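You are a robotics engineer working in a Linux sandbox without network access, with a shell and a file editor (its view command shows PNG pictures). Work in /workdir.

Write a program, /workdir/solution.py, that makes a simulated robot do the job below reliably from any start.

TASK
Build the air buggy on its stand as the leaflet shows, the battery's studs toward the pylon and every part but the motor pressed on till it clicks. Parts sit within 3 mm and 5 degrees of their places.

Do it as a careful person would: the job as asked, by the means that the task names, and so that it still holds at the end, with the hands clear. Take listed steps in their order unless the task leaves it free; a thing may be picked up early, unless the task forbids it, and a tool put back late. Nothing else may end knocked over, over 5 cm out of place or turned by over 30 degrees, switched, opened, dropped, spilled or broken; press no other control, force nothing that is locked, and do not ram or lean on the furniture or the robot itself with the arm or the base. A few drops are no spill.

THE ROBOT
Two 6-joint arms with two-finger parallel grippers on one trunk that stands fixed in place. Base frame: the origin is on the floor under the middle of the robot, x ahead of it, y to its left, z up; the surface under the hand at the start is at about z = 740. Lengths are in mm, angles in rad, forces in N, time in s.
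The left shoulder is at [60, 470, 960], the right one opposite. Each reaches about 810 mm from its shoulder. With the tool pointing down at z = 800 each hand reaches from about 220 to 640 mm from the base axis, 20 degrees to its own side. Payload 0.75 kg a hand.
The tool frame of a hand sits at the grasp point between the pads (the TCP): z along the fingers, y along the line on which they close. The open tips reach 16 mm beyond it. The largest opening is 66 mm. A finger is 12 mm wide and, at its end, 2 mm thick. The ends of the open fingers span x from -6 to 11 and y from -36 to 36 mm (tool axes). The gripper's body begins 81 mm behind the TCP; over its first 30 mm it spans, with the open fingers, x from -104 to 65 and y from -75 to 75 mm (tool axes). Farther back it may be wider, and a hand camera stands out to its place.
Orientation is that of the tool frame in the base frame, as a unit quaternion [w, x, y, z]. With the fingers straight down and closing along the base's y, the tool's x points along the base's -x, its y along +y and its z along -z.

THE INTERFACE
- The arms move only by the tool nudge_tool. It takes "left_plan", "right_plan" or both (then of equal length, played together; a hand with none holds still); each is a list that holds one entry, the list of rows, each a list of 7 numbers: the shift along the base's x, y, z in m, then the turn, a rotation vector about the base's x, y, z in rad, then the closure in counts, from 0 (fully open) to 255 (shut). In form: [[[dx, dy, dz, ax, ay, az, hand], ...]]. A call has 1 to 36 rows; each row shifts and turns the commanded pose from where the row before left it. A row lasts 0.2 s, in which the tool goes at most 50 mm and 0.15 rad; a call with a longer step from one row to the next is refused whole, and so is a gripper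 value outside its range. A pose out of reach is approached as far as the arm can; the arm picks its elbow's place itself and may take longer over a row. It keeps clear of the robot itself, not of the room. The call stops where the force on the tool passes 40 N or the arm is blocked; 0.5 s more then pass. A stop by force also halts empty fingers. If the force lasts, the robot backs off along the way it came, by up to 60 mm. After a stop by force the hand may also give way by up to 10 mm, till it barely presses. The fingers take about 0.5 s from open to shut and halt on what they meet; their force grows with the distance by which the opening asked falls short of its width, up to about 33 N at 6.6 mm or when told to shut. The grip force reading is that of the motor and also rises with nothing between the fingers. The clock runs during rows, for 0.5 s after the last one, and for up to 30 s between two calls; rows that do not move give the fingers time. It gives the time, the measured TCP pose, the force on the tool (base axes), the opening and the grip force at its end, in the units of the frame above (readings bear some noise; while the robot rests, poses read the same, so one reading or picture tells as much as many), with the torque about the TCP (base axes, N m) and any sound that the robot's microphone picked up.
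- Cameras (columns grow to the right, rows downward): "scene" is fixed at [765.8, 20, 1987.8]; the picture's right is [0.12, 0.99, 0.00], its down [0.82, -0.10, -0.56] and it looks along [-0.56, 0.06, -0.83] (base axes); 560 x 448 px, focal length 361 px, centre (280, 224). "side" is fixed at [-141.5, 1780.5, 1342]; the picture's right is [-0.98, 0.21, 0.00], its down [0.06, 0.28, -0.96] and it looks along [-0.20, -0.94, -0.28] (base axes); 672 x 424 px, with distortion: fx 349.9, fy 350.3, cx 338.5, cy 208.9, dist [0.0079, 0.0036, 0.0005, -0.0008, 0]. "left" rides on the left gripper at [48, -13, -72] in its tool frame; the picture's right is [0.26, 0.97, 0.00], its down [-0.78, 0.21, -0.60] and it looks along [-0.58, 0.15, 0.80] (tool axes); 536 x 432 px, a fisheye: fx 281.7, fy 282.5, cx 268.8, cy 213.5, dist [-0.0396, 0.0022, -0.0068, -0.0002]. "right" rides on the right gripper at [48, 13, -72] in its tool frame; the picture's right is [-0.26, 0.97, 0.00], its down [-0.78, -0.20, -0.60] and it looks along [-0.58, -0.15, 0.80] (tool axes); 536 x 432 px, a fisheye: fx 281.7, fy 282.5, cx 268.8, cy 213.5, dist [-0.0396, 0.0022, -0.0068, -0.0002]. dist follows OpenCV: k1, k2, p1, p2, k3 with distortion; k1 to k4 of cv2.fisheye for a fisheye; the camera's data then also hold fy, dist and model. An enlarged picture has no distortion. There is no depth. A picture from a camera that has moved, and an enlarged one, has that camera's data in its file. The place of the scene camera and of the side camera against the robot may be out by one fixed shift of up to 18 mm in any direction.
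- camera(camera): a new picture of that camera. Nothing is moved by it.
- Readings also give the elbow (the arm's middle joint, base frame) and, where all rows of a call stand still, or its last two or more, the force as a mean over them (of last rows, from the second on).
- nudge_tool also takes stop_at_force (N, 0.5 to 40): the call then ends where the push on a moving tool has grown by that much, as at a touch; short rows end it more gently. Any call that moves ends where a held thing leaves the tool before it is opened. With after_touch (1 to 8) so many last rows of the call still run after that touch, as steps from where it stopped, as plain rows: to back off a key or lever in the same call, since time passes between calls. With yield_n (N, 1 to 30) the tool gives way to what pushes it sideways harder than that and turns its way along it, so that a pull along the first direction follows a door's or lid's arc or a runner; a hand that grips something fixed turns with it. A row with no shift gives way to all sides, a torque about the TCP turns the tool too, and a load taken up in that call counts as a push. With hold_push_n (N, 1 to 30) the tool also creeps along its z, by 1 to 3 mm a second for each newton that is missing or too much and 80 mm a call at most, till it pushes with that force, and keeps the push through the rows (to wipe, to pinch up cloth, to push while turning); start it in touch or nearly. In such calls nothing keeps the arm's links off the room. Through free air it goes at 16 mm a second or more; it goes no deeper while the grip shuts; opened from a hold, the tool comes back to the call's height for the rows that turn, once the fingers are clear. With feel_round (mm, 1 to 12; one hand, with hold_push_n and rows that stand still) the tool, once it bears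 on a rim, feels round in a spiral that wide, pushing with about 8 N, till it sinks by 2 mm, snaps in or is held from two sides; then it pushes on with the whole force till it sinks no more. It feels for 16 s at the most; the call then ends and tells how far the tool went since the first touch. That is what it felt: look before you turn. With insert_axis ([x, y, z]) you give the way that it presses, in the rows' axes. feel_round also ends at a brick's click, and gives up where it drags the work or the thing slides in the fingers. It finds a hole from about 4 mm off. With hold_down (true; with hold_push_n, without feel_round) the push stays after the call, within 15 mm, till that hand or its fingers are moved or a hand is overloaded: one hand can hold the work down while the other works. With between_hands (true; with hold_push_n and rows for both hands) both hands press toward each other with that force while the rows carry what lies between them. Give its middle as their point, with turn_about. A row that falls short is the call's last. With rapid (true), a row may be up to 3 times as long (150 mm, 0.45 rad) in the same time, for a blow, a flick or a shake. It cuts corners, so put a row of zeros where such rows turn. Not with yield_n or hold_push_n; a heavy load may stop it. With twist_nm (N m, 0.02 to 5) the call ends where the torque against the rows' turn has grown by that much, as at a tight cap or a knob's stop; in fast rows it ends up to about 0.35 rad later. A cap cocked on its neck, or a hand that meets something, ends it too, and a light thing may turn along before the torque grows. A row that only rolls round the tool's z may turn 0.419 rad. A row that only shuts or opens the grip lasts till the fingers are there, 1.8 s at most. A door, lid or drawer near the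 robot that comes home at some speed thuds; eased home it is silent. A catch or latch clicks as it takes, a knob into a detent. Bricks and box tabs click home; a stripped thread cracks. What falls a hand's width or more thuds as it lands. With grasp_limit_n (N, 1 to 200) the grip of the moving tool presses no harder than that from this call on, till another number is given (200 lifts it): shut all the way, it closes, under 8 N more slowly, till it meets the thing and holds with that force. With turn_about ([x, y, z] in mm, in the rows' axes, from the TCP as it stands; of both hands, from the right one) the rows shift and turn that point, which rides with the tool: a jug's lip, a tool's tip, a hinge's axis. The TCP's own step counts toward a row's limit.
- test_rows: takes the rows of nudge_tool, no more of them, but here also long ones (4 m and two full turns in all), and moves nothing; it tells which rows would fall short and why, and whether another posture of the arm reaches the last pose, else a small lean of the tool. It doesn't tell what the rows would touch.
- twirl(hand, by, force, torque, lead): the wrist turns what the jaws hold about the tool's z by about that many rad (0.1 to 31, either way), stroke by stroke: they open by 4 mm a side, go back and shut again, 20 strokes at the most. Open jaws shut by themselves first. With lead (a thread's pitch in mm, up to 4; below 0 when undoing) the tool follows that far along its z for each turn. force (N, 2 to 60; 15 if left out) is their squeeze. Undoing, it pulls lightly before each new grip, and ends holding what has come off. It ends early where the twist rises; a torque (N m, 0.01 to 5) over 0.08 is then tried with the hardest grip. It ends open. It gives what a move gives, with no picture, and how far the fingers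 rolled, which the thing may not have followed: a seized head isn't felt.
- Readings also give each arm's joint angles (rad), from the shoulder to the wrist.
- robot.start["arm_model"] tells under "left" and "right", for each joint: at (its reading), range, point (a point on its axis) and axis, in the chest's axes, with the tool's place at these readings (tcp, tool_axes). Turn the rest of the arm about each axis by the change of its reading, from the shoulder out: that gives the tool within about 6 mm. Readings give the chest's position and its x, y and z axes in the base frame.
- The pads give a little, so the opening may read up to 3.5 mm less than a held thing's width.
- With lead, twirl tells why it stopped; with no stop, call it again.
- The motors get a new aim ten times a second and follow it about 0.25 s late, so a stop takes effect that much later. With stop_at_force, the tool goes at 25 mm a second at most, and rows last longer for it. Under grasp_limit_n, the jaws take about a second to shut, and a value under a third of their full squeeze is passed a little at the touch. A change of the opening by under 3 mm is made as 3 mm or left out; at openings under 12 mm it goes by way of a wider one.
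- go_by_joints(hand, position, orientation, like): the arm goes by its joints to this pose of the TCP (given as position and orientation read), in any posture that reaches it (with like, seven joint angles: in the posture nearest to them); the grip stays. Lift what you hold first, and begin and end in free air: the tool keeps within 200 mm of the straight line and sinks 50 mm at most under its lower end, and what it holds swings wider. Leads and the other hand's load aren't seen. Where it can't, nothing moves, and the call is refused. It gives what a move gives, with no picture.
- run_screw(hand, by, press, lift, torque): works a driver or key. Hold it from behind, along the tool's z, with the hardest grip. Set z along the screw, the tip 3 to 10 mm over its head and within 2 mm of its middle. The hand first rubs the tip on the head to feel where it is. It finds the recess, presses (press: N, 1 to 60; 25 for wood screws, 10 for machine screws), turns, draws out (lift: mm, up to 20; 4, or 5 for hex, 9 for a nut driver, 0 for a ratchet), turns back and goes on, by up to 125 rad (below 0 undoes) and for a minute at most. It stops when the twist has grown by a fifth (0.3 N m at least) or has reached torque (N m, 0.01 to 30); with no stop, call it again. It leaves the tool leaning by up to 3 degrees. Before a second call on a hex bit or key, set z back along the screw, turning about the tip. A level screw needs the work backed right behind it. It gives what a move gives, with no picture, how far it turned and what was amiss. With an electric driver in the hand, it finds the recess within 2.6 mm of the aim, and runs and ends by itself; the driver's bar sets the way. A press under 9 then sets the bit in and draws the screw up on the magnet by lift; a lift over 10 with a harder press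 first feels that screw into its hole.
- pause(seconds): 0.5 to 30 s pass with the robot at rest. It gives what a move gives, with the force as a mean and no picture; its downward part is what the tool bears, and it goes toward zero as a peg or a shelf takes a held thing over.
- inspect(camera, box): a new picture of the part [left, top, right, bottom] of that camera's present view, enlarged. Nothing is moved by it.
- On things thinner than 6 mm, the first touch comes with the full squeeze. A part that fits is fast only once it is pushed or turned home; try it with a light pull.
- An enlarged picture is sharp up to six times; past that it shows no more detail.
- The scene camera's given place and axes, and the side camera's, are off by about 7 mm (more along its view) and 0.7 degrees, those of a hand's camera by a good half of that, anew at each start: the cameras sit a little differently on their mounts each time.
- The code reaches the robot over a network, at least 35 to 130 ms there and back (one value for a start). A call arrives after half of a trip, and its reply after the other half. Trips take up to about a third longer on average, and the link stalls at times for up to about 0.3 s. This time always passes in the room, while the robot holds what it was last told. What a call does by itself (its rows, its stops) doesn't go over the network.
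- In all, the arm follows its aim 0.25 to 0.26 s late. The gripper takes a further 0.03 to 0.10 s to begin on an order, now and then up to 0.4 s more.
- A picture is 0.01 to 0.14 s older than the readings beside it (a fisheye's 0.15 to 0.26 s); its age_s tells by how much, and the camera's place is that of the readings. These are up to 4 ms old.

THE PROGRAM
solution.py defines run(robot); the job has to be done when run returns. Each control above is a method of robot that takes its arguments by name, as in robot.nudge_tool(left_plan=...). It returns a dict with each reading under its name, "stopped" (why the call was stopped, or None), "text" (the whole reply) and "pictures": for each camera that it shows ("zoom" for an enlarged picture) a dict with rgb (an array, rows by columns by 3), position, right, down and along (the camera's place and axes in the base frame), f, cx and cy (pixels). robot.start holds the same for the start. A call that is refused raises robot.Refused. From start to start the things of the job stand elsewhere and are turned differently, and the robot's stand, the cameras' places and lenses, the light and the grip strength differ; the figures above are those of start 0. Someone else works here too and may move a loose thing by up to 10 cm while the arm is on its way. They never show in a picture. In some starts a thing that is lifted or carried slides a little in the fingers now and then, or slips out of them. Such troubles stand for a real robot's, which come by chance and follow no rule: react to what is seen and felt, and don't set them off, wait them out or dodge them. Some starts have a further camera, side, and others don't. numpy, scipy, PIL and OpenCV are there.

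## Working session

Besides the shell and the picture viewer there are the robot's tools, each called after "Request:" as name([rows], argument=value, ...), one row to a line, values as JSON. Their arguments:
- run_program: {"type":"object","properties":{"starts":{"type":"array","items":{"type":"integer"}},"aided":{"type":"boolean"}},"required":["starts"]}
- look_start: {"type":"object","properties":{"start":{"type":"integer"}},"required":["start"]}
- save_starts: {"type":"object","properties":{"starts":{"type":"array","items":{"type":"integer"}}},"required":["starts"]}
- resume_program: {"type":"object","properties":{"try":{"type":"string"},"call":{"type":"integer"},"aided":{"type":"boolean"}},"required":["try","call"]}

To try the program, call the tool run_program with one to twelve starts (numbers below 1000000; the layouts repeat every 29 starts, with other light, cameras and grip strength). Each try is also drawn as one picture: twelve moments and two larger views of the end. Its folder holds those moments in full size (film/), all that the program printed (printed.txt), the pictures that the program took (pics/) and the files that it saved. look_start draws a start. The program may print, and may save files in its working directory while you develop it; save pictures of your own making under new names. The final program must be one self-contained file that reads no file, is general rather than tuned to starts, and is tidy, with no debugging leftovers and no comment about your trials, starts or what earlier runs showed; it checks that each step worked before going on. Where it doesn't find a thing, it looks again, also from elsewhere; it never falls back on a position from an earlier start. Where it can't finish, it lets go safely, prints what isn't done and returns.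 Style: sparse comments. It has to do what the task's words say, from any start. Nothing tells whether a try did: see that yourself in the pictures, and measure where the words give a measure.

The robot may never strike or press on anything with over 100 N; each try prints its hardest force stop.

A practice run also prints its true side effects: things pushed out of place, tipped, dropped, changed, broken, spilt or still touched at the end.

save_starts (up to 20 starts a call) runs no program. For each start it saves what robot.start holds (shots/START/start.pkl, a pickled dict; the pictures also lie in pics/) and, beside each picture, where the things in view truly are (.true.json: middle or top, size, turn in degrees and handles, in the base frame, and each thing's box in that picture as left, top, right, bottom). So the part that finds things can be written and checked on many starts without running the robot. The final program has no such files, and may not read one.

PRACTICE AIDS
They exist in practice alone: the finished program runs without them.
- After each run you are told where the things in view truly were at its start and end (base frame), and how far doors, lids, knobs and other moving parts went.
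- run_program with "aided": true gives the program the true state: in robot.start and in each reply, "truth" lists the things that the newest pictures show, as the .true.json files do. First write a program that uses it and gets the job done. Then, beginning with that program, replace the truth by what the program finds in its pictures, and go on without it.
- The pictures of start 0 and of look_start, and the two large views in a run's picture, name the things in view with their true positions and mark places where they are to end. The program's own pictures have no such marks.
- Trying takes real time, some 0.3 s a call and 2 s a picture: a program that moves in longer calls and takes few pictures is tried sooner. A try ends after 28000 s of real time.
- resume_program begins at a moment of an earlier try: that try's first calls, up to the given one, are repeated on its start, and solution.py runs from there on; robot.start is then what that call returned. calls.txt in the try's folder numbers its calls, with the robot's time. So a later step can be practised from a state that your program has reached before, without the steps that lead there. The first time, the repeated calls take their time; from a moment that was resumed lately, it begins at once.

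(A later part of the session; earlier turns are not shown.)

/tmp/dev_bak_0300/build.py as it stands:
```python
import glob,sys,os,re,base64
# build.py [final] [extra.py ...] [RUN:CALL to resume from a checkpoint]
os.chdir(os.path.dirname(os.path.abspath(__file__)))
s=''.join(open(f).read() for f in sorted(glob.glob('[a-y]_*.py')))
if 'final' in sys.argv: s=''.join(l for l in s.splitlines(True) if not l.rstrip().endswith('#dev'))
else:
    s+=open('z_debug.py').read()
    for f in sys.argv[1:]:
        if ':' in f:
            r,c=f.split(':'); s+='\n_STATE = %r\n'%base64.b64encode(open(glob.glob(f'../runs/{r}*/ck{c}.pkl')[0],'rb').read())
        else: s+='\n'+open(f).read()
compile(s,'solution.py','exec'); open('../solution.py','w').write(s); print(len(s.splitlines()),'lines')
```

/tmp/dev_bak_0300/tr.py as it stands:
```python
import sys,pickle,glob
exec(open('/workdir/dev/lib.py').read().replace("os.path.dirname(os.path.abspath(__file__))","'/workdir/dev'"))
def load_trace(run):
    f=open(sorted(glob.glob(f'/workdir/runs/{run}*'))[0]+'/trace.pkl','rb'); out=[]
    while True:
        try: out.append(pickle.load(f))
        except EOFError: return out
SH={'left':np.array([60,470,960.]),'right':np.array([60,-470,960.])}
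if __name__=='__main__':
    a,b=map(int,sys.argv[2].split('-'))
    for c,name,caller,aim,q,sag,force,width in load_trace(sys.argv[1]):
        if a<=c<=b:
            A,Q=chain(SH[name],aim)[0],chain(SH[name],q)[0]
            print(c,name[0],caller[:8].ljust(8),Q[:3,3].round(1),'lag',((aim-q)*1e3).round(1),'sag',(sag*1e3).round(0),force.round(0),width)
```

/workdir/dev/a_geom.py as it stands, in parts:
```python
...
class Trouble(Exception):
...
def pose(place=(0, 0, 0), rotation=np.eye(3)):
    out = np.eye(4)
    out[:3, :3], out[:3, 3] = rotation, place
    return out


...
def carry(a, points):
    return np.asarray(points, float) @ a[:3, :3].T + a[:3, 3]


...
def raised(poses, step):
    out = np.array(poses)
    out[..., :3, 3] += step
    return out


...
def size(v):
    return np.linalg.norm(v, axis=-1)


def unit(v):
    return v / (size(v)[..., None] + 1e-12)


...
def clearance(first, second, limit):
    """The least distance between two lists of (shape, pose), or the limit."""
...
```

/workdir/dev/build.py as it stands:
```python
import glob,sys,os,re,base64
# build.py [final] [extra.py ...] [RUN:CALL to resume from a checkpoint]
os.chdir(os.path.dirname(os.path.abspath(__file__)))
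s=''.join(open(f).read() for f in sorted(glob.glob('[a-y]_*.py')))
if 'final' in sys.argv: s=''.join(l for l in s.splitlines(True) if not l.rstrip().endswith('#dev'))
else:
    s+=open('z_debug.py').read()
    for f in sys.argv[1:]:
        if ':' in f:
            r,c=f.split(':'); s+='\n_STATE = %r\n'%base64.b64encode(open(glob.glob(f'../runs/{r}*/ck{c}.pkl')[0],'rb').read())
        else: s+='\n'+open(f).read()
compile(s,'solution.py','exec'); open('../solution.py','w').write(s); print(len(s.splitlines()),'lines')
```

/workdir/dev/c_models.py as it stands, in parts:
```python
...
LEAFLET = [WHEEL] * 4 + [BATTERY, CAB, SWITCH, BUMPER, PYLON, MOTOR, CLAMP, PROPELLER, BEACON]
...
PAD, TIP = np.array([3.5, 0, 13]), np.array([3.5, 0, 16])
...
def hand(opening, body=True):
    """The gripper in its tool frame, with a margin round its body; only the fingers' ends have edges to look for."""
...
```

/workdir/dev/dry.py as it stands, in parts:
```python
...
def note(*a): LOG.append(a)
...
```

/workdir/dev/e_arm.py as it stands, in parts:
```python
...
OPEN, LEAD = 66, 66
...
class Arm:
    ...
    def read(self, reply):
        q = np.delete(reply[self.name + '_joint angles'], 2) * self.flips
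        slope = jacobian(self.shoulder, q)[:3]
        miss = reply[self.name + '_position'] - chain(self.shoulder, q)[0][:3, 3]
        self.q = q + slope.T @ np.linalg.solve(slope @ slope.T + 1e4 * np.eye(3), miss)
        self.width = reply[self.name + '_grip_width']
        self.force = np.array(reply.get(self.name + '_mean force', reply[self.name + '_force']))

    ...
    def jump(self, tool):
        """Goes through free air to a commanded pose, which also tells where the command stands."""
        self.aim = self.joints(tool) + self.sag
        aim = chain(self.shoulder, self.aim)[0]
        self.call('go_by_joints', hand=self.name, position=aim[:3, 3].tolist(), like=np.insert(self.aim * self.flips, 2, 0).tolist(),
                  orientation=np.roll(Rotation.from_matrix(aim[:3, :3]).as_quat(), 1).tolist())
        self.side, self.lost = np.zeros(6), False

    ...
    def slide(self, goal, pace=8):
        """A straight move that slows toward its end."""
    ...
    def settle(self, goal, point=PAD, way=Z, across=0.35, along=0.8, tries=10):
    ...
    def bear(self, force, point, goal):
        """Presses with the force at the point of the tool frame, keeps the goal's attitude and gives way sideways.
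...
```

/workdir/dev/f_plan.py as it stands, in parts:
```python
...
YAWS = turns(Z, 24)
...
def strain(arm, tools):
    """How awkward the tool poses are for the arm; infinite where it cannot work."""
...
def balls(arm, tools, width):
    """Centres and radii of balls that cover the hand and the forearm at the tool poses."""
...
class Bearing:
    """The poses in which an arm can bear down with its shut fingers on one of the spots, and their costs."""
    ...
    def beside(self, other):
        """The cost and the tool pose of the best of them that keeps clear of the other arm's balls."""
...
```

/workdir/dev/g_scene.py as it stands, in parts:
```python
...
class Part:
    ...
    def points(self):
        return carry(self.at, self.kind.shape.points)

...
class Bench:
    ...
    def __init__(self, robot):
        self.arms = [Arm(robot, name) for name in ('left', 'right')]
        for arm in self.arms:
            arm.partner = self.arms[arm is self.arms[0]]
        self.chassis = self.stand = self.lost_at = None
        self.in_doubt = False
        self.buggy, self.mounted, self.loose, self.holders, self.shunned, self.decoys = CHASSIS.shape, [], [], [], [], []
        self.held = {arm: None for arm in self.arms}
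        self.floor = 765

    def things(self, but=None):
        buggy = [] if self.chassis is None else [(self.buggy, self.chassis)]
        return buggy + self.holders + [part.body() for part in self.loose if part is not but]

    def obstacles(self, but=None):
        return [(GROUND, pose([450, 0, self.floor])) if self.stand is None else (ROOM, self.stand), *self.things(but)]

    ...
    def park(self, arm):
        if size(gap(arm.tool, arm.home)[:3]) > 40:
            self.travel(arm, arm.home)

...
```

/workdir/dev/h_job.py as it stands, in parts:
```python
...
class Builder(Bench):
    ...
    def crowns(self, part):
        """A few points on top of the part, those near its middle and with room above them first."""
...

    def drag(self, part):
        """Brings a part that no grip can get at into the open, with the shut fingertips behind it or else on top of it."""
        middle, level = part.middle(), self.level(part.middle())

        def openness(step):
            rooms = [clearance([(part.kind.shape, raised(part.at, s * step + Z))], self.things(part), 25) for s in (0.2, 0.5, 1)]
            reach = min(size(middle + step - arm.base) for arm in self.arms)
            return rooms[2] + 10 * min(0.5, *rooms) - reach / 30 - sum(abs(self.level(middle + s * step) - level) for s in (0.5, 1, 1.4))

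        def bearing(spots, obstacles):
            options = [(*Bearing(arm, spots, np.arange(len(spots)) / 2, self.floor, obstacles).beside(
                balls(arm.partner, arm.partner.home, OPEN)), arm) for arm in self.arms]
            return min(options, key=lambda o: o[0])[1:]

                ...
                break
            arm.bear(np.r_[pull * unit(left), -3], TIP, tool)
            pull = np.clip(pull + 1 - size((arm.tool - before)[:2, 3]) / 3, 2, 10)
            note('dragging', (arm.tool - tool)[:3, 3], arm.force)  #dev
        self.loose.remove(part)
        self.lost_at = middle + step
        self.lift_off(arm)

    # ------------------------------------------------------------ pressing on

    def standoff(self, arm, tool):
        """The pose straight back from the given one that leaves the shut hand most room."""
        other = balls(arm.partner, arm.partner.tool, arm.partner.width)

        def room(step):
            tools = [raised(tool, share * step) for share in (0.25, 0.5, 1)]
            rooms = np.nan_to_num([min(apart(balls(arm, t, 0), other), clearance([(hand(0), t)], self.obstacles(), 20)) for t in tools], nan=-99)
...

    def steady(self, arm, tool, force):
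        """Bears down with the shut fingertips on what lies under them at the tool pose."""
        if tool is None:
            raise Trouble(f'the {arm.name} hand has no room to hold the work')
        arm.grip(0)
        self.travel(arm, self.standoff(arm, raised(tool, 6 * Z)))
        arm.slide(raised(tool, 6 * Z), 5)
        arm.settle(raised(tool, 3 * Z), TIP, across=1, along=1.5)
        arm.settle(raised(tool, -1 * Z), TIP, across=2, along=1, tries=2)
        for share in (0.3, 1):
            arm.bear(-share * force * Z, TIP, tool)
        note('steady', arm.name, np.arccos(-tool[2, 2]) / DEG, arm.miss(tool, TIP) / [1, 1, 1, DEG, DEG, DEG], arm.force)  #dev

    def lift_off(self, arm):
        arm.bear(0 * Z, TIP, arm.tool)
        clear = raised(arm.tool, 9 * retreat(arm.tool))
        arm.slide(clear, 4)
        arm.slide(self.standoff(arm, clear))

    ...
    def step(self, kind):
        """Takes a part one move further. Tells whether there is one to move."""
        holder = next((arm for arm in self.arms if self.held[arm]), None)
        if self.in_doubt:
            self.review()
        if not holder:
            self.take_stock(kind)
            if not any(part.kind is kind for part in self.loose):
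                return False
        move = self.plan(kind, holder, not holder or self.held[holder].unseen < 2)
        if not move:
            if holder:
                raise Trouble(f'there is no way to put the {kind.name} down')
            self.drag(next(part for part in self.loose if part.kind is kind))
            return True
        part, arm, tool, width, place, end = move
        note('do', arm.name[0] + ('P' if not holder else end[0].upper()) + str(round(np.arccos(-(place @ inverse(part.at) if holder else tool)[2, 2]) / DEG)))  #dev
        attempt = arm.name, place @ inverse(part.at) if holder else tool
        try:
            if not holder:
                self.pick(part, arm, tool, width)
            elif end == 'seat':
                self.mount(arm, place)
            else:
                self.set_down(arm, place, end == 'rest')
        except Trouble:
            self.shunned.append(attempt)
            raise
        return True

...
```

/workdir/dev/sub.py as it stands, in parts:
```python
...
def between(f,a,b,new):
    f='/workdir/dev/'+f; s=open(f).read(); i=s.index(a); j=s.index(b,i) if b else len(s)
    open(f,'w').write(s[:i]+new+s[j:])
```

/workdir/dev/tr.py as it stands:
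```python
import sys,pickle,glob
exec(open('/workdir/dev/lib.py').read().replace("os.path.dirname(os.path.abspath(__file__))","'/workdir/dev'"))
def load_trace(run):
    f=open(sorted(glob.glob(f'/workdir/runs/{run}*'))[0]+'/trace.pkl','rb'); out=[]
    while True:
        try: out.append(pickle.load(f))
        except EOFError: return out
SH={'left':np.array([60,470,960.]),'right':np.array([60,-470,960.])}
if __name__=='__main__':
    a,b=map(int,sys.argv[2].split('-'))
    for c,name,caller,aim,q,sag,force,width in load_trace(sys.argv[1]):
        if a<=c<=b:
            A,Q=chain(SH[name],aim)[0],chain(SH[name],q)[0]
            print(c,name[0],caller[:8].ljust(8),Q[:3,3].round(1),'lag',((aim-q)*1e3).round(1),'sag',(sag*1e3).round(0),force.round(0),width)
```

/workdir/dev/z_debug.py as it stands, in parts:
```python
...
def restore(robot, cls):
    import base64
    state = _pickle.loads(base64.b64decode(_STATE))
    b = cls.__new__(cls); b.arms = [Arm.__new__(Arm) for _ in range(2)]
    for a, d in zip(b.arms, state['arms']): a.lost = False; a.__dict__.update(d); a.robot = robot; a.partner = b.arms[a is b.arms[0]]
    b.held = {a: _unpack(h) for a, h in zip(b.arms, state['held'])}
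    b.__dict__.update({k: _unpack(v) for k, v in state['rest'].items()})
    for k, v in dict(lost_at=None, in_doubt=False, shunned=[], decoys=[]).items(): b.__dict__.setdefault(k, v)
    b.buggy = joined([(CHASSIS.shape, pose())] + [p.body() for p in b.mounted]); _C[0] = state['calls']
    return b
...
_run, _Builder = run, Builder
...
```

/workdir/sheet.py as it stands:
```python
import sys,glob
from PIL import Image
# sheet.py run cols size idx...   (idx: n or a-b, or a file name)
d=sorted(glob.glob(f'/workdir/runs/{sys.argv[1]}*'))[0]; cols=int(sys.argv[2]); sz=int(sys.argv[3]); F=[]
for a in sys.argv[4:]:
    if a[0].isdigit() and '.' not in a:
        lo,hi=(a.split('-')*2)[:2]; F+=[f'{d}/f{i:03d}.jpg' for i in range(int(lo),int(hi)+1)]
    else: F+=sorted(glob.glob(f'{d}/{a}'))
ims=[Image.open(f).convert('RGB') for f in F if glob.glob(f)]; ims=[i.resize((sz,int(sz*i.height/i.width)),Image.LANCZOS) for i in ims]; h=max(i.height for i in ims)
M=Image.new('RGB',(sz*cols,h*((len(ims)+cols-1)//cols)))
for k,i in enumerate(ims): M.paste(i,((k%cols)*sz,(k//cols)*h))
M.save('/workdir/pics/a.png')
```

```bash
cd /workdir; cat > dev/x_late.txt <<'E'
_restore = restore
def restore(robot, cls):
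    b = _restore(robot, cls)
    for a in b.arms:
        a.read(robot.start); a.aim, a.lost, a.closure = a.q, True, int(np.clip((66 - a.width) * 255 / 66, 0, 255)); a.jump(a.tool)
    kind = LEAFLET[len(b.mounted)]
    b.loose = [p for p in b.loose if p.kind is not kind]; b.lost_at = _LOST
    return b
E
for s in 100 107 108 110 111; do grep -E -A3 "DROP (pylon|clamp|motor)" runs/042_start$s/log.txt | cut -c1-120; grep -m1 -A1 -E "^\[[0-9]+ p[0-9]+ [0-9]+s\] \[" runs/042_start$s/log.txt | head -1; done; ./lg2 042_start107 960 1100 "try|examine"
```

```text
[747 p272 907s] DROP pylon [  95.71 -122.14  100.78]
[748 p272 908s] TEXT heard: thud, thud
[752 p272 909s] TROUBLE the pylon is not in the fingers as it should be
[759 p273 916s] review 0.79 [-0.16  0.93 -0.19  0.01 -0.35  0.08]
[116 p42 181s] [428.69 -75.95 798.62] [-0.09 -0.01  0.03]
[960 p372 1219s] DROP pylon [ 1.7  67.46 87.58]
[965 p372 1222s] TROUBLE the pylon is not in the fingers as it should be
[972 p373 1228s] review 0.81 [-0.54  0.91  0.03 -0.09  0.01  0.09]
[978 p376 1233s] try pylon 0 24 0.24 [585.8  -18.56 765.4 ] [0.   0.01 1.  ] 0.33 -0.19
[118 p45 190s] [481.14 -25.36 797.1 ] [0.06 0.02 0.16]
[761 p253 979s] DROP pylon [  92.96 -120.66   99.63]
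[762 p253 980s] TEXT heard: thud
[766 p253 982s] TROUBLE the pylon is not in the fingers as it should be
[773 p254 987s] review 0.78 [ 0.53  0.34  0.37 -0.02  0.09 -0.08]
[121 p42 199s] [432.69  24.62 795.97] [0.04 0.18 0.09]
[852 p334 1010s] DROP clamp [ 11.71  38.58 111.42]
[857 p334 1012s] TROUBLE the clamp is not in the fingers as it should be
[864 p335 1020s] review 0.75 [-0.52 -0.79  0.29  0.    0.06  0.15]
[870 p338 1024s] try clamp 0 24 0.01 [426.34 -40.52 764.72] [-0.  0.  1.] 0.00 -0.00
[120 p42 169s] [433.68 -78.09 796.72] [ 0.01  0.08 -0.82]
[712 p292 955s] DROP pylon [24.88 36.37 97.13]
[717 p292 957s] TROUBLE the pylon is not in the fingers as it should be
[726 p293 968s] review 0.75 [-0.    0.09  0.25  0.11  0.02 -0.9 ]
[732 p296 974s] try pylon 0 24 0.13 [468.55 105.91 766.82] [-0. -0.  1.] 0.00 0.07
--
[875 p359 1285s] DROP motor [ 31.31 -26.82  90.87]
[880 p359 1288s] TROUBLE the motor is not in the fingers as it should be
[889 p360 1298s] review 0.77 [-0.47 -0.09  0.09  0.08  0.03  0.54]
[895 p363 1303s] try motor 0 24 0.34 [484.43  61.69 781.26] [-0.01  0.01  1.  ] 0.00 -6.77
[118 p51 226s] [425.89  71.46 798.84] [ 0.03 -0.25 -0.41]
[960 p372 1219s] DROP pylon [1.7 67.46 87.58]
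[965 p372 1222s] TROUBLE the pylon is not in the fingers as it should be
[972 p373 1228s] review 0.81 [-0.54 0.91 0.03 -0.09 0.01 0.09]
[978 p381 1240s] found pylon 0.72 [616.68 -51.7 775.16] [-1. -0. 0.06]
[997 p409 1269s] drag pylon [-0. -40. 0.] [-1.03 -10.68 25.86]
[1004 p409 1277s] steady right 48.00 [-0.23 -0.97 1.03 -0.26 -0.07 0.02] [-3. -2.2 5.3]
[1005 p409 1278s] dragging [11.98 -15.73 -2.67] [2.8 2.1 -0.4]
[1006 p409 1279s] dragging [16.1 -23.05 -3.29] [-1.9 -0.2 1.1]
[1007 p409 1279s] dragging [16.84 -25.7 -2.72] [2.2 1.5 -0.5]
[1008 p409 1279s] dragging [15.31 -26.64 -4.77] [3.7 2.2 -1.8]
[1009 p409 1280s] dragging [14.54 -28.42 -5.06] [0.8 0.8 -0.6]
[1010 p409 1280s] dragging [12.18 -28.89 -8.36] [3.2 2.3 -2.1]
[1011 p409 1280s] dragging [9.48 -30.96 -13.96] [6.6 3.5 -1.5]
[1012 p409 1281s] dragging [7.42 -33.54 -19.46] [5.7 2.6 -2.3]
[1013 p409 1281s] dragging [6.37 -34.62 -22.7] [6.1 1.9 -0.8]
[1014 p409 1282s] dragging [6.16 -34.24 -22.75] [5.7 2.5 1.8]
[1015 p409 1283s] dragging [7.08 -36.1 -22.55] [7.2 2.7 1.2]
[1016 p409 1284s] dragging [3.83 -33.21 -22.65] [3.1 1.4 1.2]
[1017 p409 1285s] dragging [10.5 -44.74 -22.62] [6.6 2.4 0.9]
[1018 p409 1286s] dragging [0.6 -32.11 -22.57] [-1.1 0.6 4.8]
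[1019 p409 1287s] dragging [8.24 -40.94 -22.79] [3.2 1.2 5.3]
[1020 p409 1287s] dragging [0.41 -31.02 -22.87] [-4.3 -1.6 4.4]
[1021 p409 1288s] dragging [8.43 -40.05 -22.65] [2. 0.8 4.7]
[1022 p409 1289s] dragging [0.72 -31.72 -22.74] [-2.5 -1.5 3.2]
[1023 p409 1290s] dragging [8. -40.81 -23.] [3.3 1.5 5.7]
[1024 p409 1292s] dragging [0.41 -31.06 -22.77] [-3.6 -0.9 5.4]
[1025 p409 1293s] dragging [8.78 -41.65 -22.94] [5.8 2.7 5.8]
[1026 p409 1294s] dragging [0.15 -31.99 -22.76] [-0.8 0. 6.1]
[1027 p409 1295s] dragging [8.63 -42.8 -22.97] [4.2 2.2 7.6]
[1028 p409 1296s] dragging [-0.51 -31.52 -22.79] [-2.8 -0.3 4.6]
[1036 p410 1304s] review 0.79 [-0.78 1.25 0.13 -0. 0.01 0.08]
[1044 p424 1317s] found pylon 0.66 [616.37 -51.75 775.18] [-1. -0. 0.07]
[1062 p452 1341s] drag pylon [-0. -40. 0.] [-1.03 -10.68 25.86]
[1074 p452 1348s] steady right 48.00 [0.18 -1.39 1.3 -0.26 -0.41 0.08] [-4.5 -2.6 6.4]
[1075 p452 1349s] dragging [11.94 -16.66 -3.57] [3.8 1.3 1.4]
[1076 p452 1349s] dragging [15.95 -24.08 -4.01] [-1.6 -1.4 0.7]
[1077 p452 1350s] dragging [16.18 -26.15 -4.96] [3.5 3. -1.7]
[1078 p452 1350s] dragging [14.8 -26.22 -5.32] [2.6 1.5 -1.1]
[1079 p452 1350s] dragging [14.47 -27.91 -5.57] [0.6 0.8 -0.7]
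[1080 p452 1351s] dragging [11.93 -28.32 -8.53] [6.3 3.4 -0.8]
[1081 p452 1351s] dragging [10.81 -31.1 -12.93] [6.3 3.4 -2.3]
[1082 p452 1351s] dragging [8.28 -32.48 -17.98] [6.3 2.6 -1.9]
[1083 p452 1352s] dragging [5.86 -33.92 -22.9] [6.8 4. 0.]
[1084 p452 1353s] dragging [6.77 -35.69 -22.77] [6.7 3.5 0.5]
[1085 p452 1354s] dragging [4.08 -33.77 -22.98] [7. 3.2 0.8]
[1086 p452 1354s] dragging [10.92 -43.03 -22.86] [5.1 2.8 1.4]
[1087 p452 1355s] dragging [2.18 -32.51 -22.72] [-2. -0.8 2.2]
[1088 p452 1356s] dragging [7.87 -38.13 -22.94] [5.8 2.2 4.7]
[1089 p452 1357s] dragging [3.44 -32.98 -22.35] [-4.8 -1.7 2.]
[1090 p452 1357s] dragging [6.67 -36.93 -22.83] [2.9 0.7 3.1]
[1091 p452 1358s] dragging [4.3 -33.98 -22.71] [-1.1 -0.6 2.]
[1092 p452 1359s] dragging [6.2 -36.51 -22.73] [4.8 1.5 2.7]
[1093 p452 1359s] dragging [5.7 -36.22 -22.74] [0.3 -0.4 1.5]
[1094 p452 1360s] dragging [4.87 -35.63 -22.87] [6.9 3.3 1.3]
[1095 p452 1361s] dragging [4.83 -36.03 -22.88] [2.6 1.4 2.8]
[1096 p452 1361s] dragging [4.84 -36.13 -22.78] [5.5 1.7 0.]
[1097 p452 1362s] dragging [4.14 -36.33 -23.14] [6.7 3.2 2.7]
[1098 p452 1363s] dragging [5.12 -38.58 -22.99] [4.5 2.5 1.5]
```

```bash
cd /workdir; ./ed <<'E'
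between('h_job.py','    def drag(self, part):','    # ------------------------------------------------------------ pressing on','''    def bearing(self, spots, obstacles):
        options = [(*Bearing(arm, spots, np.arange(len(spots)) / 2, self.floor, obstacles).beside(
            balls(arm.partner, arm.partner.home, OPEN)), arm) for arm in self.arms]
        _, tool, arm = min(options, key=lambda o: o[0])
        return arm, tool

    def sweep(self, part, step):
        """Pushes the part along with the shut fingertips, if they have room behind it. Returns the arm that did it."""
        middle, way = part.middle(), unit(step)
        behind = ((middle - part.points()) @ way).max()
        spots = np.r_[middle[:2], self.level(middle)] - np.outer(behind + np.array([10, 16, 24]), way)
        arm, tool = self.bearing(spots, self.obstacles())
        if tool is None:
            return None
        stroke = step + way * ((middle - carry(tool, TIP)) @ way - behind - 2)
        note('sweep', arm.name, part.kind.name, step, stroke, carry(tool, TIP) - middle)  #dev
        self.park(arm.partner)
        self.poise(arm, tool)
        for goal in raised(tool, np.linspace(3 * Z, 3 * Z + stroke, 7)[1:]):
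            if clearance([(hand(0), goal)], self.obstacles(part), 2) < 1:
                break
            arm.slide(goal, 4)
            arm.settle(goal, TIP, across=3, along=1.5, tries=0)
        return arm

    def drag(self, part, step):
        """Draws the part along with the shut fingertips on top of it. Returns the arm that did it."""
        arm, tool = self.bearing(self.crowns(part), self.obstacles(part))
        note('drag', part.kind.name, step, tool is not None and carry(tool, TIP) - part.middle())  #dev
        self.park(arm.partner)
        self.steady(arm, tool, 4)
        pull = 1.5
        for _ in range(24):
            before = arm.tool
            left = (step - (before - tool)[:3, 3])[:2]
            if size(left) < 8:
                break
            arm.bear(np.r_[pull * unit(left), -3], TIP, tool)
            pull = np.clip(pull + 1 - size((arm.tool - before)[:2, 3]) / 3, 1, 10)
            note('dragging', (arm.tool - tool)[:3, 3], arm.force)  #dev
        return arm

    def dislodge(self, part):
        """Moves a part that no grip can get at into the open, or nearer."""
        middle, level = part.middle(), self.level(part.middle())

        def openness(step):
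            rooms = [clearance([(part.kind.shape, raised(part.at, s * step + Z))], self.things(part), 25) for s in (0.2, 0.5, 1)]
            reach = min(size(middle + step - arm.base) for arm in self.arms)
            return rooms[2] + 10 * min(0.5, *rooms) - reach / 30 - sum(abs(self.level(middle + s * step) - level) for s in (0.5, 1, 1.4))

        steps = sorted((40 * yaw[:3, 0] for yaw in YAWS), key=openness, reverse=True)
        sweeps = (self.sweep(part, step) for step in steps[:6] if part.points()[:, 2].min() < level + 3)
        arm = next(filter(None, sweeps), None) or self.drag(part, steps[0])
        self.loose.remove(part)
        self.lost_at = middle + steps[0]
        self.lift_off(arm)

''')
sub('h_job.py',('''    def steady(self, arm, tool, force):
        """Bears down with the shut fingertips on what lies under them at the tool pose."""
        if tool is None:
            raise Trouble(f'the {arm.name} hand has no room to hold the work')
''','''    def poise(self, arm, tool):
        """Brings the shut fingertips to just above the tool pose."""
        if tool is None:
            raise Trouble('a hand has no room to bear on the work')
'''),
('''        arm.settle(raised(tool, 3 * Z), TIP, across=1, along=1.5)
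''','''        arm.settle(raised(tool, 3 * Z), TIP, across=1, along=1.5)

    def steady(self, arm, tool, force):
        """Bears down with the shut fingertips on what lies under them at the tool pose."""
        self.poise(arm, tool)
'''),("self.drag(next(part for part in self.loose if part.kind is kind))","self.dislodge(next(part for part in self.loose if part.kind is kind))"))
E
grep -n "def raised" -A8 dev/a_geom.py; cd dev; python build.py 042_start104:1097
```

```text
2062 lines
56:def raised(poses, step):
57-    out = np.array(poses)
58-    out[..., :3, 3] += step
59-    return out
60-
61-
62-def gap(a, b):
63-    """The step that takes pose a to pose b."""
64-    return np.r_[b[:3, 3] - a[:3, 3], turn_of(b[:3, :3] @ a[:3, :3].T)]
2064 lines
```

Request:
resume_program(try="042_start104", call=1097)

```text
start 104: the program ran to its end; ended at 2493 s after 299 calls; force stops 0; side effects: none; picture: runs/043_start104/film.png
truly, at the start (base frame, mm): buggy motor middle [500.0, -280.0, 780.0], turned 0.0 degrees; buggy wheel middle [385.0, 127.0, 786.0], turned -90.0 degrees; buggy wheel middle [385.0, 51.0, 786.0], turned -90.0 degrees; buggy wheel middle [447.0, 127.0, 786.0], turned -90.0 degrees; buggy wheel middle [447.0, 51.0, 786.0], turned -90.0 degrees; motor pylon middle [570.0, -290.0, 791.0], turned -90.0 degrees; motor clamp middle [500.0, -365.0, 773.0], turned -90.0 degrees; buggy propeller middle [570.0, -370.0, 785.0], turned -90.0 degrees; purple block battery middle [425.0, -295.0, 774.0], turned -90.0 degrees; buggy cab middle [550.0, 90.0, 788.0], turned -90.0 degrees; roof beacon middle [435.0, -375.0, 783.0], turned -90.0 degrees; buggy switch middle [365.0, -290.0, 780.0], turned -90.0 degrees; buggy bumper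 middle [370.0, -365.0, 772.0], turned 0.0 degrees; rear right axle middle [448.0, -67.0, 787.0], turned to 0.0 degrees (shut 0.0, open 360.0); buggy chassis middle [480.0, -132.0, 795.0], turned -90.0 degrees; front right axle middle [448.0, -183.0, 787.0], turned to 0.0 degrees (shut 0.0, open 360.0)
truly, at the end (base frame, mm): buggy motor middle [481.0, -59.0, 852.0], turned 180.0 degrees; buggy wheel middle [444.0, -183.0, 787.0], turned -90.0 degrees; buggy wheel middle [517.0, -183.0, 787.0], turned -90.0 degrees; buggy wheel middle [445.0, -67.0, 787.0], turned -90.0 degrees; buggy wheel middle [518.0, -67.0, 787.0], turned -90.0 degrees; motor pylon middle [481.0, -63.0, 824.0], turned 90.0 degrees; motor clamp middle [481.0, -63.0, 855.0], turned 90.0 degrees; buggy propeller middle [478.0, -41.0, 848.0], turned 180.0 degrees; purple block battery middle [481.0, -125.0, 806.0], turned -91.0 degrees; buggy cab middle [481.0, -125.0, 821.0], turned -90.0 degrees; roof beacon middle [481.0, -114.0, 851.0], turned 71.0 degrees; buggy switch middle [480.0, -179.0, 812.0], turned -91.0 degrees; buggy bumper middle [480.0, -214.0, 804.0], turned -90.0 degrees; front right axle middle [448.0, -183.0, 787.0], turned to -2.0 degrees (shut 0.0, open 360.0); buggy chassis middle [481.0, -132.0, 795.0], turned -90.0 degrees
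truly, parts that move: rear right axle turns from 0 (shut) to 360 (open) degrees: 0 at the start, -59.6 to 0 on the way, -42.4 at the end; front right axle turns from 0 (shut) to 360 (open) degrees: 0 at the start, -2.9 to 0.3 on the way, -2 at the end; rear left axle turns from 0 (shut) to 360 (open) degrees: 17.3 at the start, 17.1 to 17.3 on the way, 17.1 at the end; front left axle turns from 0 (shut) to 360 (open) degrees: -39.9 at the start, -39.9 to -39.9 on the way, -39.9 at the end
```

```bash
cd /workdir; ./lg2 043 1097 1140 "in |bear"; sed -i 's/for goal in raised(tool, np.linspace(3 \* Z, 3 \* Z + stroke, 7)\[1:\]):/for goal in (raised(tool, 3 * Z + stroke * k \/ 6) for k in range(1, 7)):/' dev/h_job.py; cd dev; echo "_LOST = np.array([483., 40, 880])" > x_l.txt; python build.py 042_start107:939 x_l.txt x_late.txt
```

```text
[1097 p0 802s] CHECKPOINT 1097 clamp
[1106 p1 815s] buggy 0.71 [-0.45 7.84 5.37 -6.58 0. -1.52]
[1123 p1 822s] shut 35.90 37.30 [-0.19 1.27 0.36 0.36 0. 0.19]
[1129 p1 829s] reseat right 37.30 [2.75 -3.66 -6.17 -0.08 0.01 -0.51] [-2.8 2.4 10.]
[1135 p1 835s] reseat right 37.30 [-0.52 -4.47 -4.35 -0.56 0.64 -0.2] [-1.6 2.9 19.5]
2075 lines
```

Request:
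resume_program(try="042_start107", call=965)

```text
start 107: the program ran to its end; ended at 9453 s after 2873 calls; force stops 0; side effects: none; picture: runs/044_start107/film.png
truly, at the start (base frame, mm): buggy motor middle [500.0, -180.0, 780.0], turned 0.0 degrees; buggy wheel middle [385.0, 227.0, 786.0], turned -90.0 degrees; buggy wheel middle [385.0, 151.0, 786.0], turned -90.0 degrees; buggy wheel middle [447.0, 227.0, 786.0], turned -90.0 degrees; buggy wheel middle [447.0, 151.0, 786.0], turned -90.0 degrees; motor pylon middle [570.0, -190.0, 791.0], turned -90.0 degrees; motor clamp middle [500.0, -265.0, 773.0], turned -90.0 degrees; buggy propeller middle [570.0, -270.0, 785.0], turned -90.0 degrees; purple block battery middle [425.0, -195.0, 774.0], turned -90.0 degrees; buggy cab middle [550.0, 190.0, 788.0], turned -90.0 degrees; roof beacon middle [435.0, -275.0, 783.0], turned -90.0 degrees; buggy switch middle [365.0, -190.0, 780.0], turned -90.0 degrees; buggy bumper middle [370.0, -265.0, 772.0], turned 0.0 degrees; rear right axle middle [448.0, 33.0, 787.0], turned to 0.0 degrees (shut 0.0, open 360.0); buggy chassis middle [480.0, -32.0, 795.0], turned -90.0 degrees; front right axle middle [448.0, -83.0, 787.0], turned to 0.0 degrees (shut 0.0, open 360.0)
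truly, at the end (base frame, mm): buggy motor middle [501.0, -183.0, 780.0], turned -1.0 degrees; buggy wheel middle [443.0, -82.0, 787.0], turned -90.0 degrees; buggy wheel middle [516.0, -82.0, 787.0], turned -90.0 degrees; buggy wheel middle [443.0, 34.0, 787.0], turned -90.0 degrees; buggy wheel middle [516.0, 34.0, 787.0], turned -90.0 degrees; motor pylon middle [597.0, -35.0, 777.0], turned -134.0 degrees; motor clamp middle [500.0, -265.0, 773.0], turned -90.0 degrees; buggy propeller middle [570.0, -270.0, 785.0], turned -90.0 degrees; purple block battery middle [480.0, -24.0, 806.0], turned -90.0 degrees; buggy cab middle [480.0, -24.0, 821.0], turned -90.0 degrees; roof beacon middle [435.0, -275.0, 783.0], turned -90.0 degrees; buggy switch middle [480.0, -78.0, 812.0], turned 90.0 degrees; buggy bumper middle [480.0, -113.0, 804.0], turned -90.0 degrees; front right axle middle [447.0, -82.0, 787.0], turned to 17.7 degrees (shut 0.0, open 360.0)
truly, parts that move: rear right axle turns from 0 (shut) to 360 (open) degrees: 0 at the start, -15.1 to 0 on the way, -7.4 at the end; front right axle turns from 0 (shut) to 360 (open) degrees: 0 at the start, -3 to 17.7 on the way, 17.7 at the end; front left axle turns from 0 (shut) to 360 (open) degrees: 9.5 at the start, 9.5 to 9.5 on the way, 9.5 at the end
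Stopped because the pylon is not to be seen. Not fitted: pylon, motor, clamp, propeller, beacon
```

```bash
cd /workdir; ./lg2 043 1135 1150 "in |bear"; ./lg2 044 0 99999 "try|examine|review|dragging|steady" | head -30; python sheet.py 044 2 500 film/*.png >/dev/null 2>&1; ls runs/044*/film | head -20
```

```text
[1135 p1 835s] reseat right 37.30 [-0.52 -4.47 -4.35 -0.56 0.64 -0.2] [-1.6 2.9 19.5]
[1143 p2 842s] review 0.73 [-0.42 2.14 5.08 -6.39 0.06 -0.07]
[1147 p3 847s] buggy 0.75 [0.18 2.28 5.39 -6.41 -0.01 -0.11]
[941 p0 691s] CHECKPOINT 941 pylon
[952 p9 704s] found pylon 0.71 [616.74 -51.81 775.09] [-1. -0. 0.06]
[971 p37 723s] sweep left pylon [-0. -40. 0.] [-0. -62. 0.] [0. 52.47 -9.28]
[996 p44 745s] found pylon 0.61 [616.27 -51.85 775.54] [-1. -0. 0.07]
[1014 p72 761s] sweep left pylon [10.35 -38.64 0.] [16.05 -59.89 0.] [-13.99 52.2 -9.71]
[1042 p79 786s] found pylon 0.61 [616.39 -51.74 775.49] [-1. -0. 0.07]
[1061 p107 805s] sweep left pylon [-0. -40. 0.] [-0. -62. 0.] [0. 52.48 -9.54]
[1088 p114 827s] found pylon 0.61 [616.3 -51.49 775.48] [-1. -0. 0.07]
[1106 p142 845s] sweep left pylon [10.35 -38.64 0.] [16.05 -59.89 0.] [-13.96 52.11 -8.89]
[1133 p149 869s] found pylon 0.57 [616.6 -51.79 775.54] [-1. -0. 0.07]
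[1152 p177 887s] sweep left pylon [10.35 -38.64 0.] [16.05 -59.89 0.] [-13.96 52.12 -8.76]
[1181 p183 910s] found pylon 0.69 [616.54 -53.38 775.52] [-1. -0. 0.07]
[1200 p211 927s] sweep left pylon [10.35 -38.64 0.] [16.05 -59.89 0.] [-13.99 52.2 -9.36]
[1228 p226 958s] found pylon 0.66 [616.71 -53.03 775.26] [-1. -0. 0.07]
[1247 p254 977s] sweep left pylon [10.35 -38.64 0.] [16.05 -59.89 0.] [-13.99 52.23 -9.43]
[1277 p270 1022s] found pylon 0.66 [616.56 -52.81 775.32] [-1. -0. 0.07]
[1296 p298 1044s] sweep left pylon [10.35 -38.64 0.] [16.05 -59.89 0.] [-13.99 52.19 -9.35]
[1325 p313 1076s] found pylon 0.66 [616.84 -52.97 775.34] [-1. -0. 0.07]
[1344 p341 1094s] sweep left pylon [10.35 -38.64 0.] [16.05 -59.89 0.] [-13.99 52.22 -9.3]
[1374 p357 1140s] found pylon 0.66 [616.6 -52.7 775.26] [-1. -0. 0.07]
[1393 p385 1158s] sweep left pylon [10.35 -38.64 0.] [16.05 -59.89 0.] [-13.99 52.19 -9.24]
[1422 p400 1187s] found pylon 0.66 [616.62 -52.76 775.36] [-1. -0. 0.07]
[1441 p428 1205s] sweep left pylon [10.35 -38.64 0.] [16.05 -59.89 0.] [-14. 52.24 -9.44]
[1471 p443 1247s] found pylon 0.67 [616.88 -53.13 775.39] [-1. -0. 0.07]
[1490 p471 1267s] sweep left pylon [10.35 -38.64 0.] [16.05 -59.89 0.] [-13.98 52.19 -9.44]
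[1516 p477 1288s] found pylon 0.68 [616.44 -53.19 775.64] [-1. -0. 0.07]
[1535 p505 1305s] sweep left pylon [10.35 -38.64 0.] [16.05 -59.89 0.] [-13.98 52.18 -9.26]
[1563 p512 1328s] found pylon 0.63 [616.57 -53.27 775.51] [-1. -0. 0.07]
[1582 p540 1346s] sweep left pylon [10.35 -38.64 0.] [16.05 -59.89 0.] [-13.99 52.2 -9.43]
[1609 p546 1368s] found pylon 0.69 [616.63 -53.18 775.77] [-1. -0. 0.07]
00_0s.png
01_144s.png
02_411s.png
03_1020s.png
04_1560s.png
05_2378s.png
06_3253s.png
07_4233s.png
08_5213s.png
09_6410s.png
10_7882s.png
11_9453s.png
```

```bash
cd /workdir; ./lg2 043 1147 1260 "in |bear" | head -20; python dev/tr.py 044 971-990 | cut -c1-150; python sheet.py 044 3 420 36 44 film/03*
```

```text
[1147 p3 847s] buggy 0.75 [0.18 2.28 5.39 -6.41 -0.01 -0.11]
[1152 p3 850s] shut 36.30 37.30 [-0.56 0.06 -0.11 -0.02 0.08 -0.09]
[1158 p3 858s] reseat right 37.30 [0.91 -1.07 -4.67 -0.13 -0.17 0.11] [-3.8 -1.4 -0.8]
[1162 p3 863s] reseat right 37.30 [-0.21 -0.06 -0.07 0.16 0.11 0.11] [-4.4 -2.8 3.1]
[1170 p5 871s] review 0.73 [0.08 0.08 0.01 -0.15 -0.02 0.12]
[1170 p5 871s] plan clamp 0.69
[1170 p5 871s] do rP20
[1174 p6 874s] part clamp 0.93 [1.44 -0.81 0.63 -0.38 0.01 -0.1]
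[1180 p6 877s] shut 30.20 31 [1.68 0.05 0.66 0.4 -0.29 0.22]
[1184 p7 880s] part clamp 0.78 [-1.57 0.59 -0.32 0.37 -0.27 -0.06]
[1184 p7 880s] plan clamp 0.62
[1184 p7 880s] do rS21
[1188 p8 890s] buggy 0.75 [0.99 0.36 0.2 -0.09 -0.18 0.15]
[1190 p10 892s] part clamp 0.81 [-0.01 -0.02 -0.09 -0.06 -0.06 -0.05]
[1193 p11 895s] buggy 0.73 [0.47 0.12 0.43 -0.23 -0.15 0.16]
[1195 p13 898s] part clamp 0.84 [0.02 -0.02 0.02 -0.04 -0.06 0.]
[1212 p13 912s] TEXT heard: snap
[1213 p13 913s] seated 1 0.90 [-0.24 0.46 -0.] [-0.16 -0.34 0.58] [-0.9 -0.9 2.1]
[1218 p14 920s] buggy 0.72 [0.55 -0.26 0.36 -0.02 -0.12 -0.4]
[1220 p15 922s] part clamp 0.91 [-0.3 0.05 1.25 0.4 1.19 -0.07]
972 r follow   [ 258.1 -362.  1017.5] lag [  -6.5 -141.2   90.9  -93.2   77.  -184.2] sag [ -0. -19.  -4.   1.  -1.   1.] [2. 1. 1.] 65.9
973 r follow   [ 224.6 -395.3 1013.9] lag [ -1.1 -14.3   2.1  -1.8  -0.7   0.8] sag [ -0. -19.  -4.   1.  -1.   1.] [3. 1. 1.] 65.9
974 l grip     [ 227.   404.1 1014.2] lag [-6.  -8.8 -3.1 -0.9 -4.1 -3.6] sag [ -1. -16.  -6.  -3.  -1.  -2.] [ 0. -0. -1.] 0.0
975 l follow   [569.   64.4 853.3] lag [ -32.8  163.1 -146.1  -36.7 -119.2  113.5] sag [ -1. -16.  -6.  -3.  -1.  -2.] [-4.  4.  1.] 0.0
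976 l follow   [583.   30.5 803.9] lag [ -4.  -12.8  -6.4   3.2 -12.6  -3.5] sag [ -1. -16.  -6.  -3.  -1.  -2.] [-5.  4.  2.] 0.0
977 l follow   [588.5  24.1 782.8] lag [ -2.1  -8.6 -16.6  -0.5  -2.    1.8] sag [ -1. -20.  -4.   1.  -5.  -4.] [-7.  5.  2.] 0.0
978 l correct  [589.1  23.6 783.9] lag [  1.   -6.9 -18.3  -5.5  -6.6   6.4] sag [ -1. -21.  -7.  -1.  -2.  -0.] [-6.  5.  2.] 0.0
979 l follow   [590.6  15.3 782.1] lag [ -4.8  -8.4 -13.1  -7.3  -2.2   5.9] sag [ -1. -21.  -7.  -1.  -2.  -0.] [-7.  7.  3.] 0.0
980 l correct  [588.9  12.5 782.7] lag [ -4.   -8.8 -15.7   1.1  -0.5  -0.4] sag [ -2. -22.  -7.  -4.  -4.   3.] [-8.  6.  2.] 0.0
981 l bear     [589.4  12.4 782.9] lag [ -1.4 -21.8  -7.8  -6.4   0.3   3.4] sag [ -2. -22.  -7.  -4.  -4.   3.] [ 3. -2. -1.] 0.0
982 l follow   [587.2  14.2 788.3] lag [  0.7 -43.    2.6  -9.2  -5.7   9.5] sag [ -2. -22.  -7.  -4.  -4.   3.] [ 8. -7. -4.] 0.0
983 l follow   [581.4  20.9 812.4] lag [  2.5 -42.9   0.2 -10.2   0.8   7.7] sag [ -1. -25.  -5.  -5.  -3.   5.] [ 8. -7. -3.] 0.0
984 l grip     [580.7  19.9 812.8] lag [  2.3 -42.5  -0.2   2.8   0.4  -5.3] sag [ -0. -26.  -5.  -6.  -2.   5.] [ 0. -0. -0.] 65.9
985 l follow   [ 416.3   55.3 1016.2] lag [ -2.8 -29.8 -13.5   1.6   8.9   4.1] sag [ -0. -26.  -5.  -6.  -2.   5.] [ 5. -6.  1.] 65.9
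986 l view     [ 416.2   55.4 1016.3] lag [ -2.7 -29.4 -13.7   1.6   8.5   4.1] sag [ -1. -22. -11.  -4.   1.   3.] [ 4. -4.  0.] 65.9
987 l photogra [ 416.1   55.4 1016.5] lag [ -2.6 -29.1 -13.7   1.6   8.4   4.1] sag [ -1. -22. -11.  -4.   1.   3.] [ 4. -5.  0.] 65.9
989 l follow   [ 228.4  400.7 1016.9] lag [-1.8 -8.9  3.9  0.8 -1.7 -0.9] sag [ -1. -22. -11.  -4.   1.   3.] [ 3. -0.  1.] 65.9
990 l follow   [ 228.2  400.8 1016.7] lag [-1.8 -8.7  3.1  0.7 -1.8  1.1] sag [ -1. -22. -11.  -4.   1.   3.] [ 2. -1.  1.] 65.9
```

View /workdir/pics/a.png

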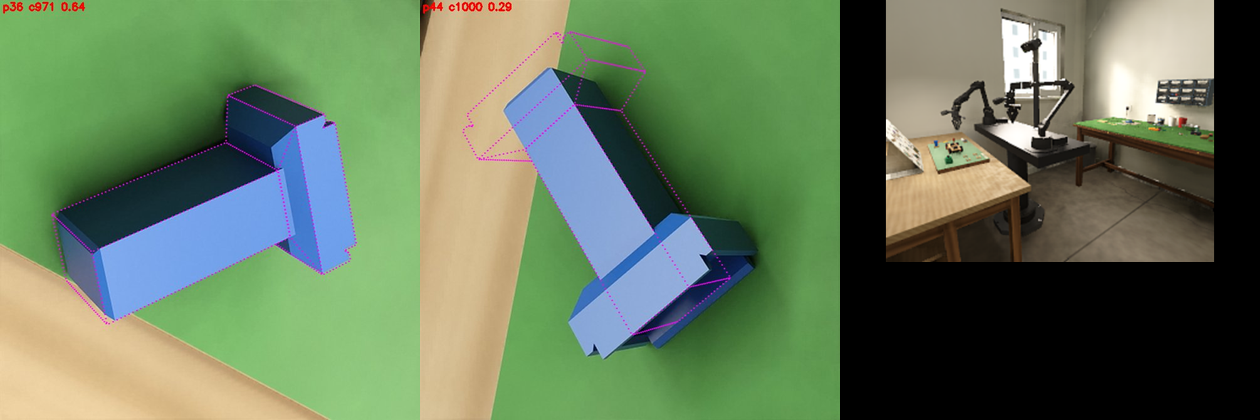

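```bash
cd /workdir; ./ed <<'E'
between('h_job.py','    def sweep(self, part, step):','    def drag(self, part, step):','''    def sweep(self, part, step):
        """Pushes the part along with the shut fingers, if they have room behind it. Returns the arm that did it."""
        middle, way = part.middle(), unit(step)
        for back in (10, 22, 38):
            spot, stroke = np.r_[middle[:2], self.level(middle)] - way * (((middle - part.points()) @ way).max() + back), step + way * back / 2
            ahead = [(shape, raised(at, -stroke * k / 3)) for shape, at in self.obstacles(part) for k in (1, 2, 3)]
            arm, tool = self.bearing([spot], self.obstacles() + ahead)
            if tool is not None and np.isfinite(strain(arm, raised(tool, stroke))):
                note('sweep', arm.name, part.kind.name, step, stroke, carry(tool, TIP) - middle)  #dev
                self.park(arm.partner)
                self.poise(arm, tool)
                for goal in (raised(tool, 4 * Z + stroke * k / 6) for k in range(1, 7)):
                    arm.slide(goal, 4)
                    arm.settle(goal, TIP, across=3, along=1.5, tries=0)
                return arm
        return None

''')
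sub('h_job.py',("""        steps = sorted((40 * yaw[:3, 0] for yaw in YAWS), key=openness, reverse=True)
        sweeps = (self.sweep(part, step) for step in steps[:6] if part.points()[:, 2].min() < level + 3)
""","""        steps = sorted((40 * yaw[:3, 0] for yaw in YAWS), key=lambda step: openness(step) + self.random.normal(0, 1.5), reverse=True)
        sweeps = (self.sweep(part, step) for step in steps[:12] if part.points()[:, 2].min() < level + 3)
"""))
sub('g_scene.py',("        self.floor = 765\n","        self.floor, self.random = 765, np.random.default_rng(0)\n"))
sub('z_debug.py',("dict(lost_at=None,","dict(random=np.random.default_rng(0), lost_at=None,"))
E
cat >> dev/x_late.txt <<'E'
_dis, _nd = _Builder.dislodge, [0]
def _dislodge(self, part):
    _nd[0] += 1
    if _nd[0] > 7: raise KeyError('too many')
    _dis(self, part)
_Builder.dislodge = _dislodge
E
cd dev; python build.py 042_start107:939 x_l.txt x_late.txt
```

```text
2060 lines
2079 lines
```

Request:
resume_program(try="042_start107", call=965)

```text
start 107: the program ran to its end; ended at 2680 s after 480 calls; force stops 0; side effects: none; picture: runs/045_start107/film.png
truly, at the start (base frame, mm): buggy motor middle [500.0, -180.0, 780.0], turned 0.0 degrees; buggy wheel middle [385.0, 227.0, 786.0], turned -90.0 degrees; buggy wheel middle [385.0, 151.0, 786.0], turned -90.0 degrees; buggy wheel middle [447.0, 227.0, 786.0], turned -90.0 degrees; buggy wheel middle [447.0, 151.0, 786.0], turned -90.0 degrees; motor pylon middle [570.0, -190.0, 791.0], turned -90.0 degrees; motor clamp middle [500.0, -265.0, 773.0], turned -90.0 degrees; buggy propeller middle [570.0, -270.0, 785.0], turned -90.0 degrees; purple block battery middle [425.0, -195.0, 774.0], turned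 -90.0 degrees; buggy cab middle [550.0, 190.0, 788.0], turned -90.0 degrees; roof beacon middle [435.0, -275.0, 783.0], turned -90.0 degrees; buggy switch middle [365.0, -190.0, 780.0], turned -90.0 degrees; buggy bumper middle [370.0, -265.0, 772.0], turned 0.0 degrees; rear right axle middle [448.0, 33.0, 787.0], turned to 0.0 degrees (shut 0.0, open 360.0); buggy chassis middle [480.0, -32.0, 795.0], turned -90.0 degrees; front right axle middle [448.0, -83.0, 787.0], turned to 0.0 degrees (shut 0.0, open 360.0)
truly, at the end (base frame, mm): buggy motor middle [500.0, -183.0, 780.0], turned -1.0 degrees; buggy wheel middle [443.0, -82.0, 787.0], turned -90.0 degrees; buggy wheel middle [516.0, -82.0, 787.0], turned -90.0 degrees; buggy wheel middle [443.0, 34.0, 787.0], turned -90.0 degrees; buggy wheel middle [516.0, 34.0, 787.0], turned -90.0 degrees; motor pylon middle [593.0, -28.0, 777.0], turned -131.0 degrees; motor clamp middle [500.0, -265.0, 773.0], turned -90.0 degrees; buggy propeller middle [570.0, -270.0, 785.0], turned -90.0 degrees; buggy cab middle [480.0, -24.0, 821.0], turned -90.0 degrees; buggy switch middle [480.0, -78.0, 812.0], turned 90.0 degrees; buggy bumper middle [480.0, -113.0, 804.0], turned -90.0 degrees
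truly, parts that move: rear right axle turns from 0 (shut) to 360 (open) degrees: 0 at the start, 0 to 0 on the way, 0 at the end; front right axle turns from 0 (shut) to 360 (open) degrees: 0 at the start, 0 to 0 on the way, 0 at the end; front left axle turns from 0 (shut) to 360 (open) degrees: 9.5 at the start, 9.5 to 9.5 on the way, 9.5 at the end; rear left axle turns from 0 (shut) to 360 (open) degrees: 28.8 at the start, 28.8 to 28.8 on the way, 28.8 at the end
Stopped because 'too many'. Not fitted: pylon, motor, clamp, propeller, beacon
```

```bash
cd /workdir; ./lg2 045 0 99999 "try|examine|review|dragging|steady" | head -30; cat dev/offline.py
```

```text
[941 p0 2s] CHECKPOINT 941 pylon
[952 p9 15s] found pylon 0.71 [616.65 -51.73 774.87] [-1. 0. 0.06]
[971 p37 42s] drag pylon [10.35 -38.64 0.] [0. 0. 13.48]
[1003 p53 69s] found pylon 0.64 [617.71 -52.59 775.31] [-1. -0. 0.07]
[1021 p81 92s] drag pylon [-10.35 -38.64 0.] [0. 0. 13.48]
[1070 p97 131s] found pylon 0.66 [618.9 -52.96 775.34] [-1. -0. 0.07]
[1088 p125 153s] drag pylon [-0. -40. 0.] [0. 0. 11.49]
[1136 p140 187s] found pylon 0.68 [619.54 -52.85 774.89] [-1. -0. 0.07]
[1154 p168 213s] drag pylon [-10.35 -38.64 0.] [0. 0. 11.49]
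[1201 p184 254s] found pylon 0.66 [619.81 -53.54 775.27] [-1. -0. 0.07]
[1219 p212 282s] drag pylon [-0. -40. 0.] [0. 0. 11.49]
[1266 p227 324s] found pylon 0.68 [620.99 -54.58 774.96] [-1. -0. 0.07]
[1284 p255 351s] drag pylon [-10.35 -38.64 0.] [0. 0. 11.49]
[1332 p270 394s] found pylon 0.66 [621.01 -54.68 775.23] [-1. -0. 0.06]
[1350 p298 421s] drag pylon [10.35 38.64 0.] [0. 0. 11.49]
[1399 p314 463s] found pylon 0.63 [613.45 -45.19 775.33] [-1. -0. 0.06]
[1417 p342 482s] Traceback (most recent call last):
 File "solution.py", line 1989, in run
 builder.fit(kind)
 ~~~~~~~~~~~^^^^^^
 File "solution.py", line 1950, in fit
 elif len(self.mounted) > count or not self.step(kind):
 ~~~~~~~~~^^^^^^
 File "solution.py", line 1926, in step
 self.dislodge(next(part for part in self.loose if part.kind is kind))
 ~~~~~~~~~~~~~^^^^^^^^^^^^^^^^^^^^^^^^^^^^^^^^^^^^^^^^^^^^^^^^^^^^^^^^
 File "solution.py", line 2077, in _dislodge
 if _nd[0] > 7: raise KeyError('too many')
 ^^^^^^^^^^^^^^^^^^^^^^^^^^
KeyError: 'too many'
# offline planning test: python offline.py dx dy
import sys,os,glob,base64,time,pickle
os.chdir('/tmp')
src=''.join(open(f).read() for f in sorted(glob.glob('/workdir/dev/[a-y]_*.py')))+open('/workdir/dev/z_debug.py').read()
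exec(compile(src,'sol','exec'))
def note(*a): print('   ',*a)
def load(ck,dx=0,dy=0):
    global _STATE
    _STATE=base64.b64encode(open(sorted(glob.glob(f"""/workdir/runs/{ck.split(":")[0]}*/ck{ck.split(":")[1]}.pkl"""))[0],'rb').read())
    b=restore(None,Builder); d=np.array([dx,dy,0.])
    b.chassis=raised(b.chassis,d); b.stand=raised(b.stand,d); b.holders=[(s,raised(a,d)) for s,a in b.holders]
    for p in b.loose: p.at=raised(p.at,d)
    return b
if __name__=='__main__':
  for dx,dy in eval(sys.argv[1]):
    b=load('014:133',dx,dy); print('layout',dx,dy)
    for kind in LEAFLET:
        t=time.time(); out=[]
        note=lambda *a: out.append(a)
        try: part,arm,tool,width,place,seated=b.plan(kind)
        except Trouble as e: print(kind.name,e); part=next(p for p in b.loose if p.kind is kind); seated=False
        ch=[o for o in out if o[0]=='chain']
        print(' ',kind.name,round(out[-1][2],1) if out and out[-1][0]=='plan' else None,[(m[0],int(m[1]),float(m[2]),m[3].astype(int).tolist()) for m in ch[-1][1]] if ch else None,ch and ch[-1][2],f'{time.time()-t:.1f}s')
        last=ch[-1][1][-1][3] if ch else b.chassis[:3,3]
        seat=min(b.seats(kind),key=lambda s:size((b.chassis@s)[:3,3]-last))
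        b.loose.remove(part); part.at=seat; b.mounted.append(part); b.buggy=joined([(CHASSIS.shape, pose())] + [p.body() for p in b.mounted])
```

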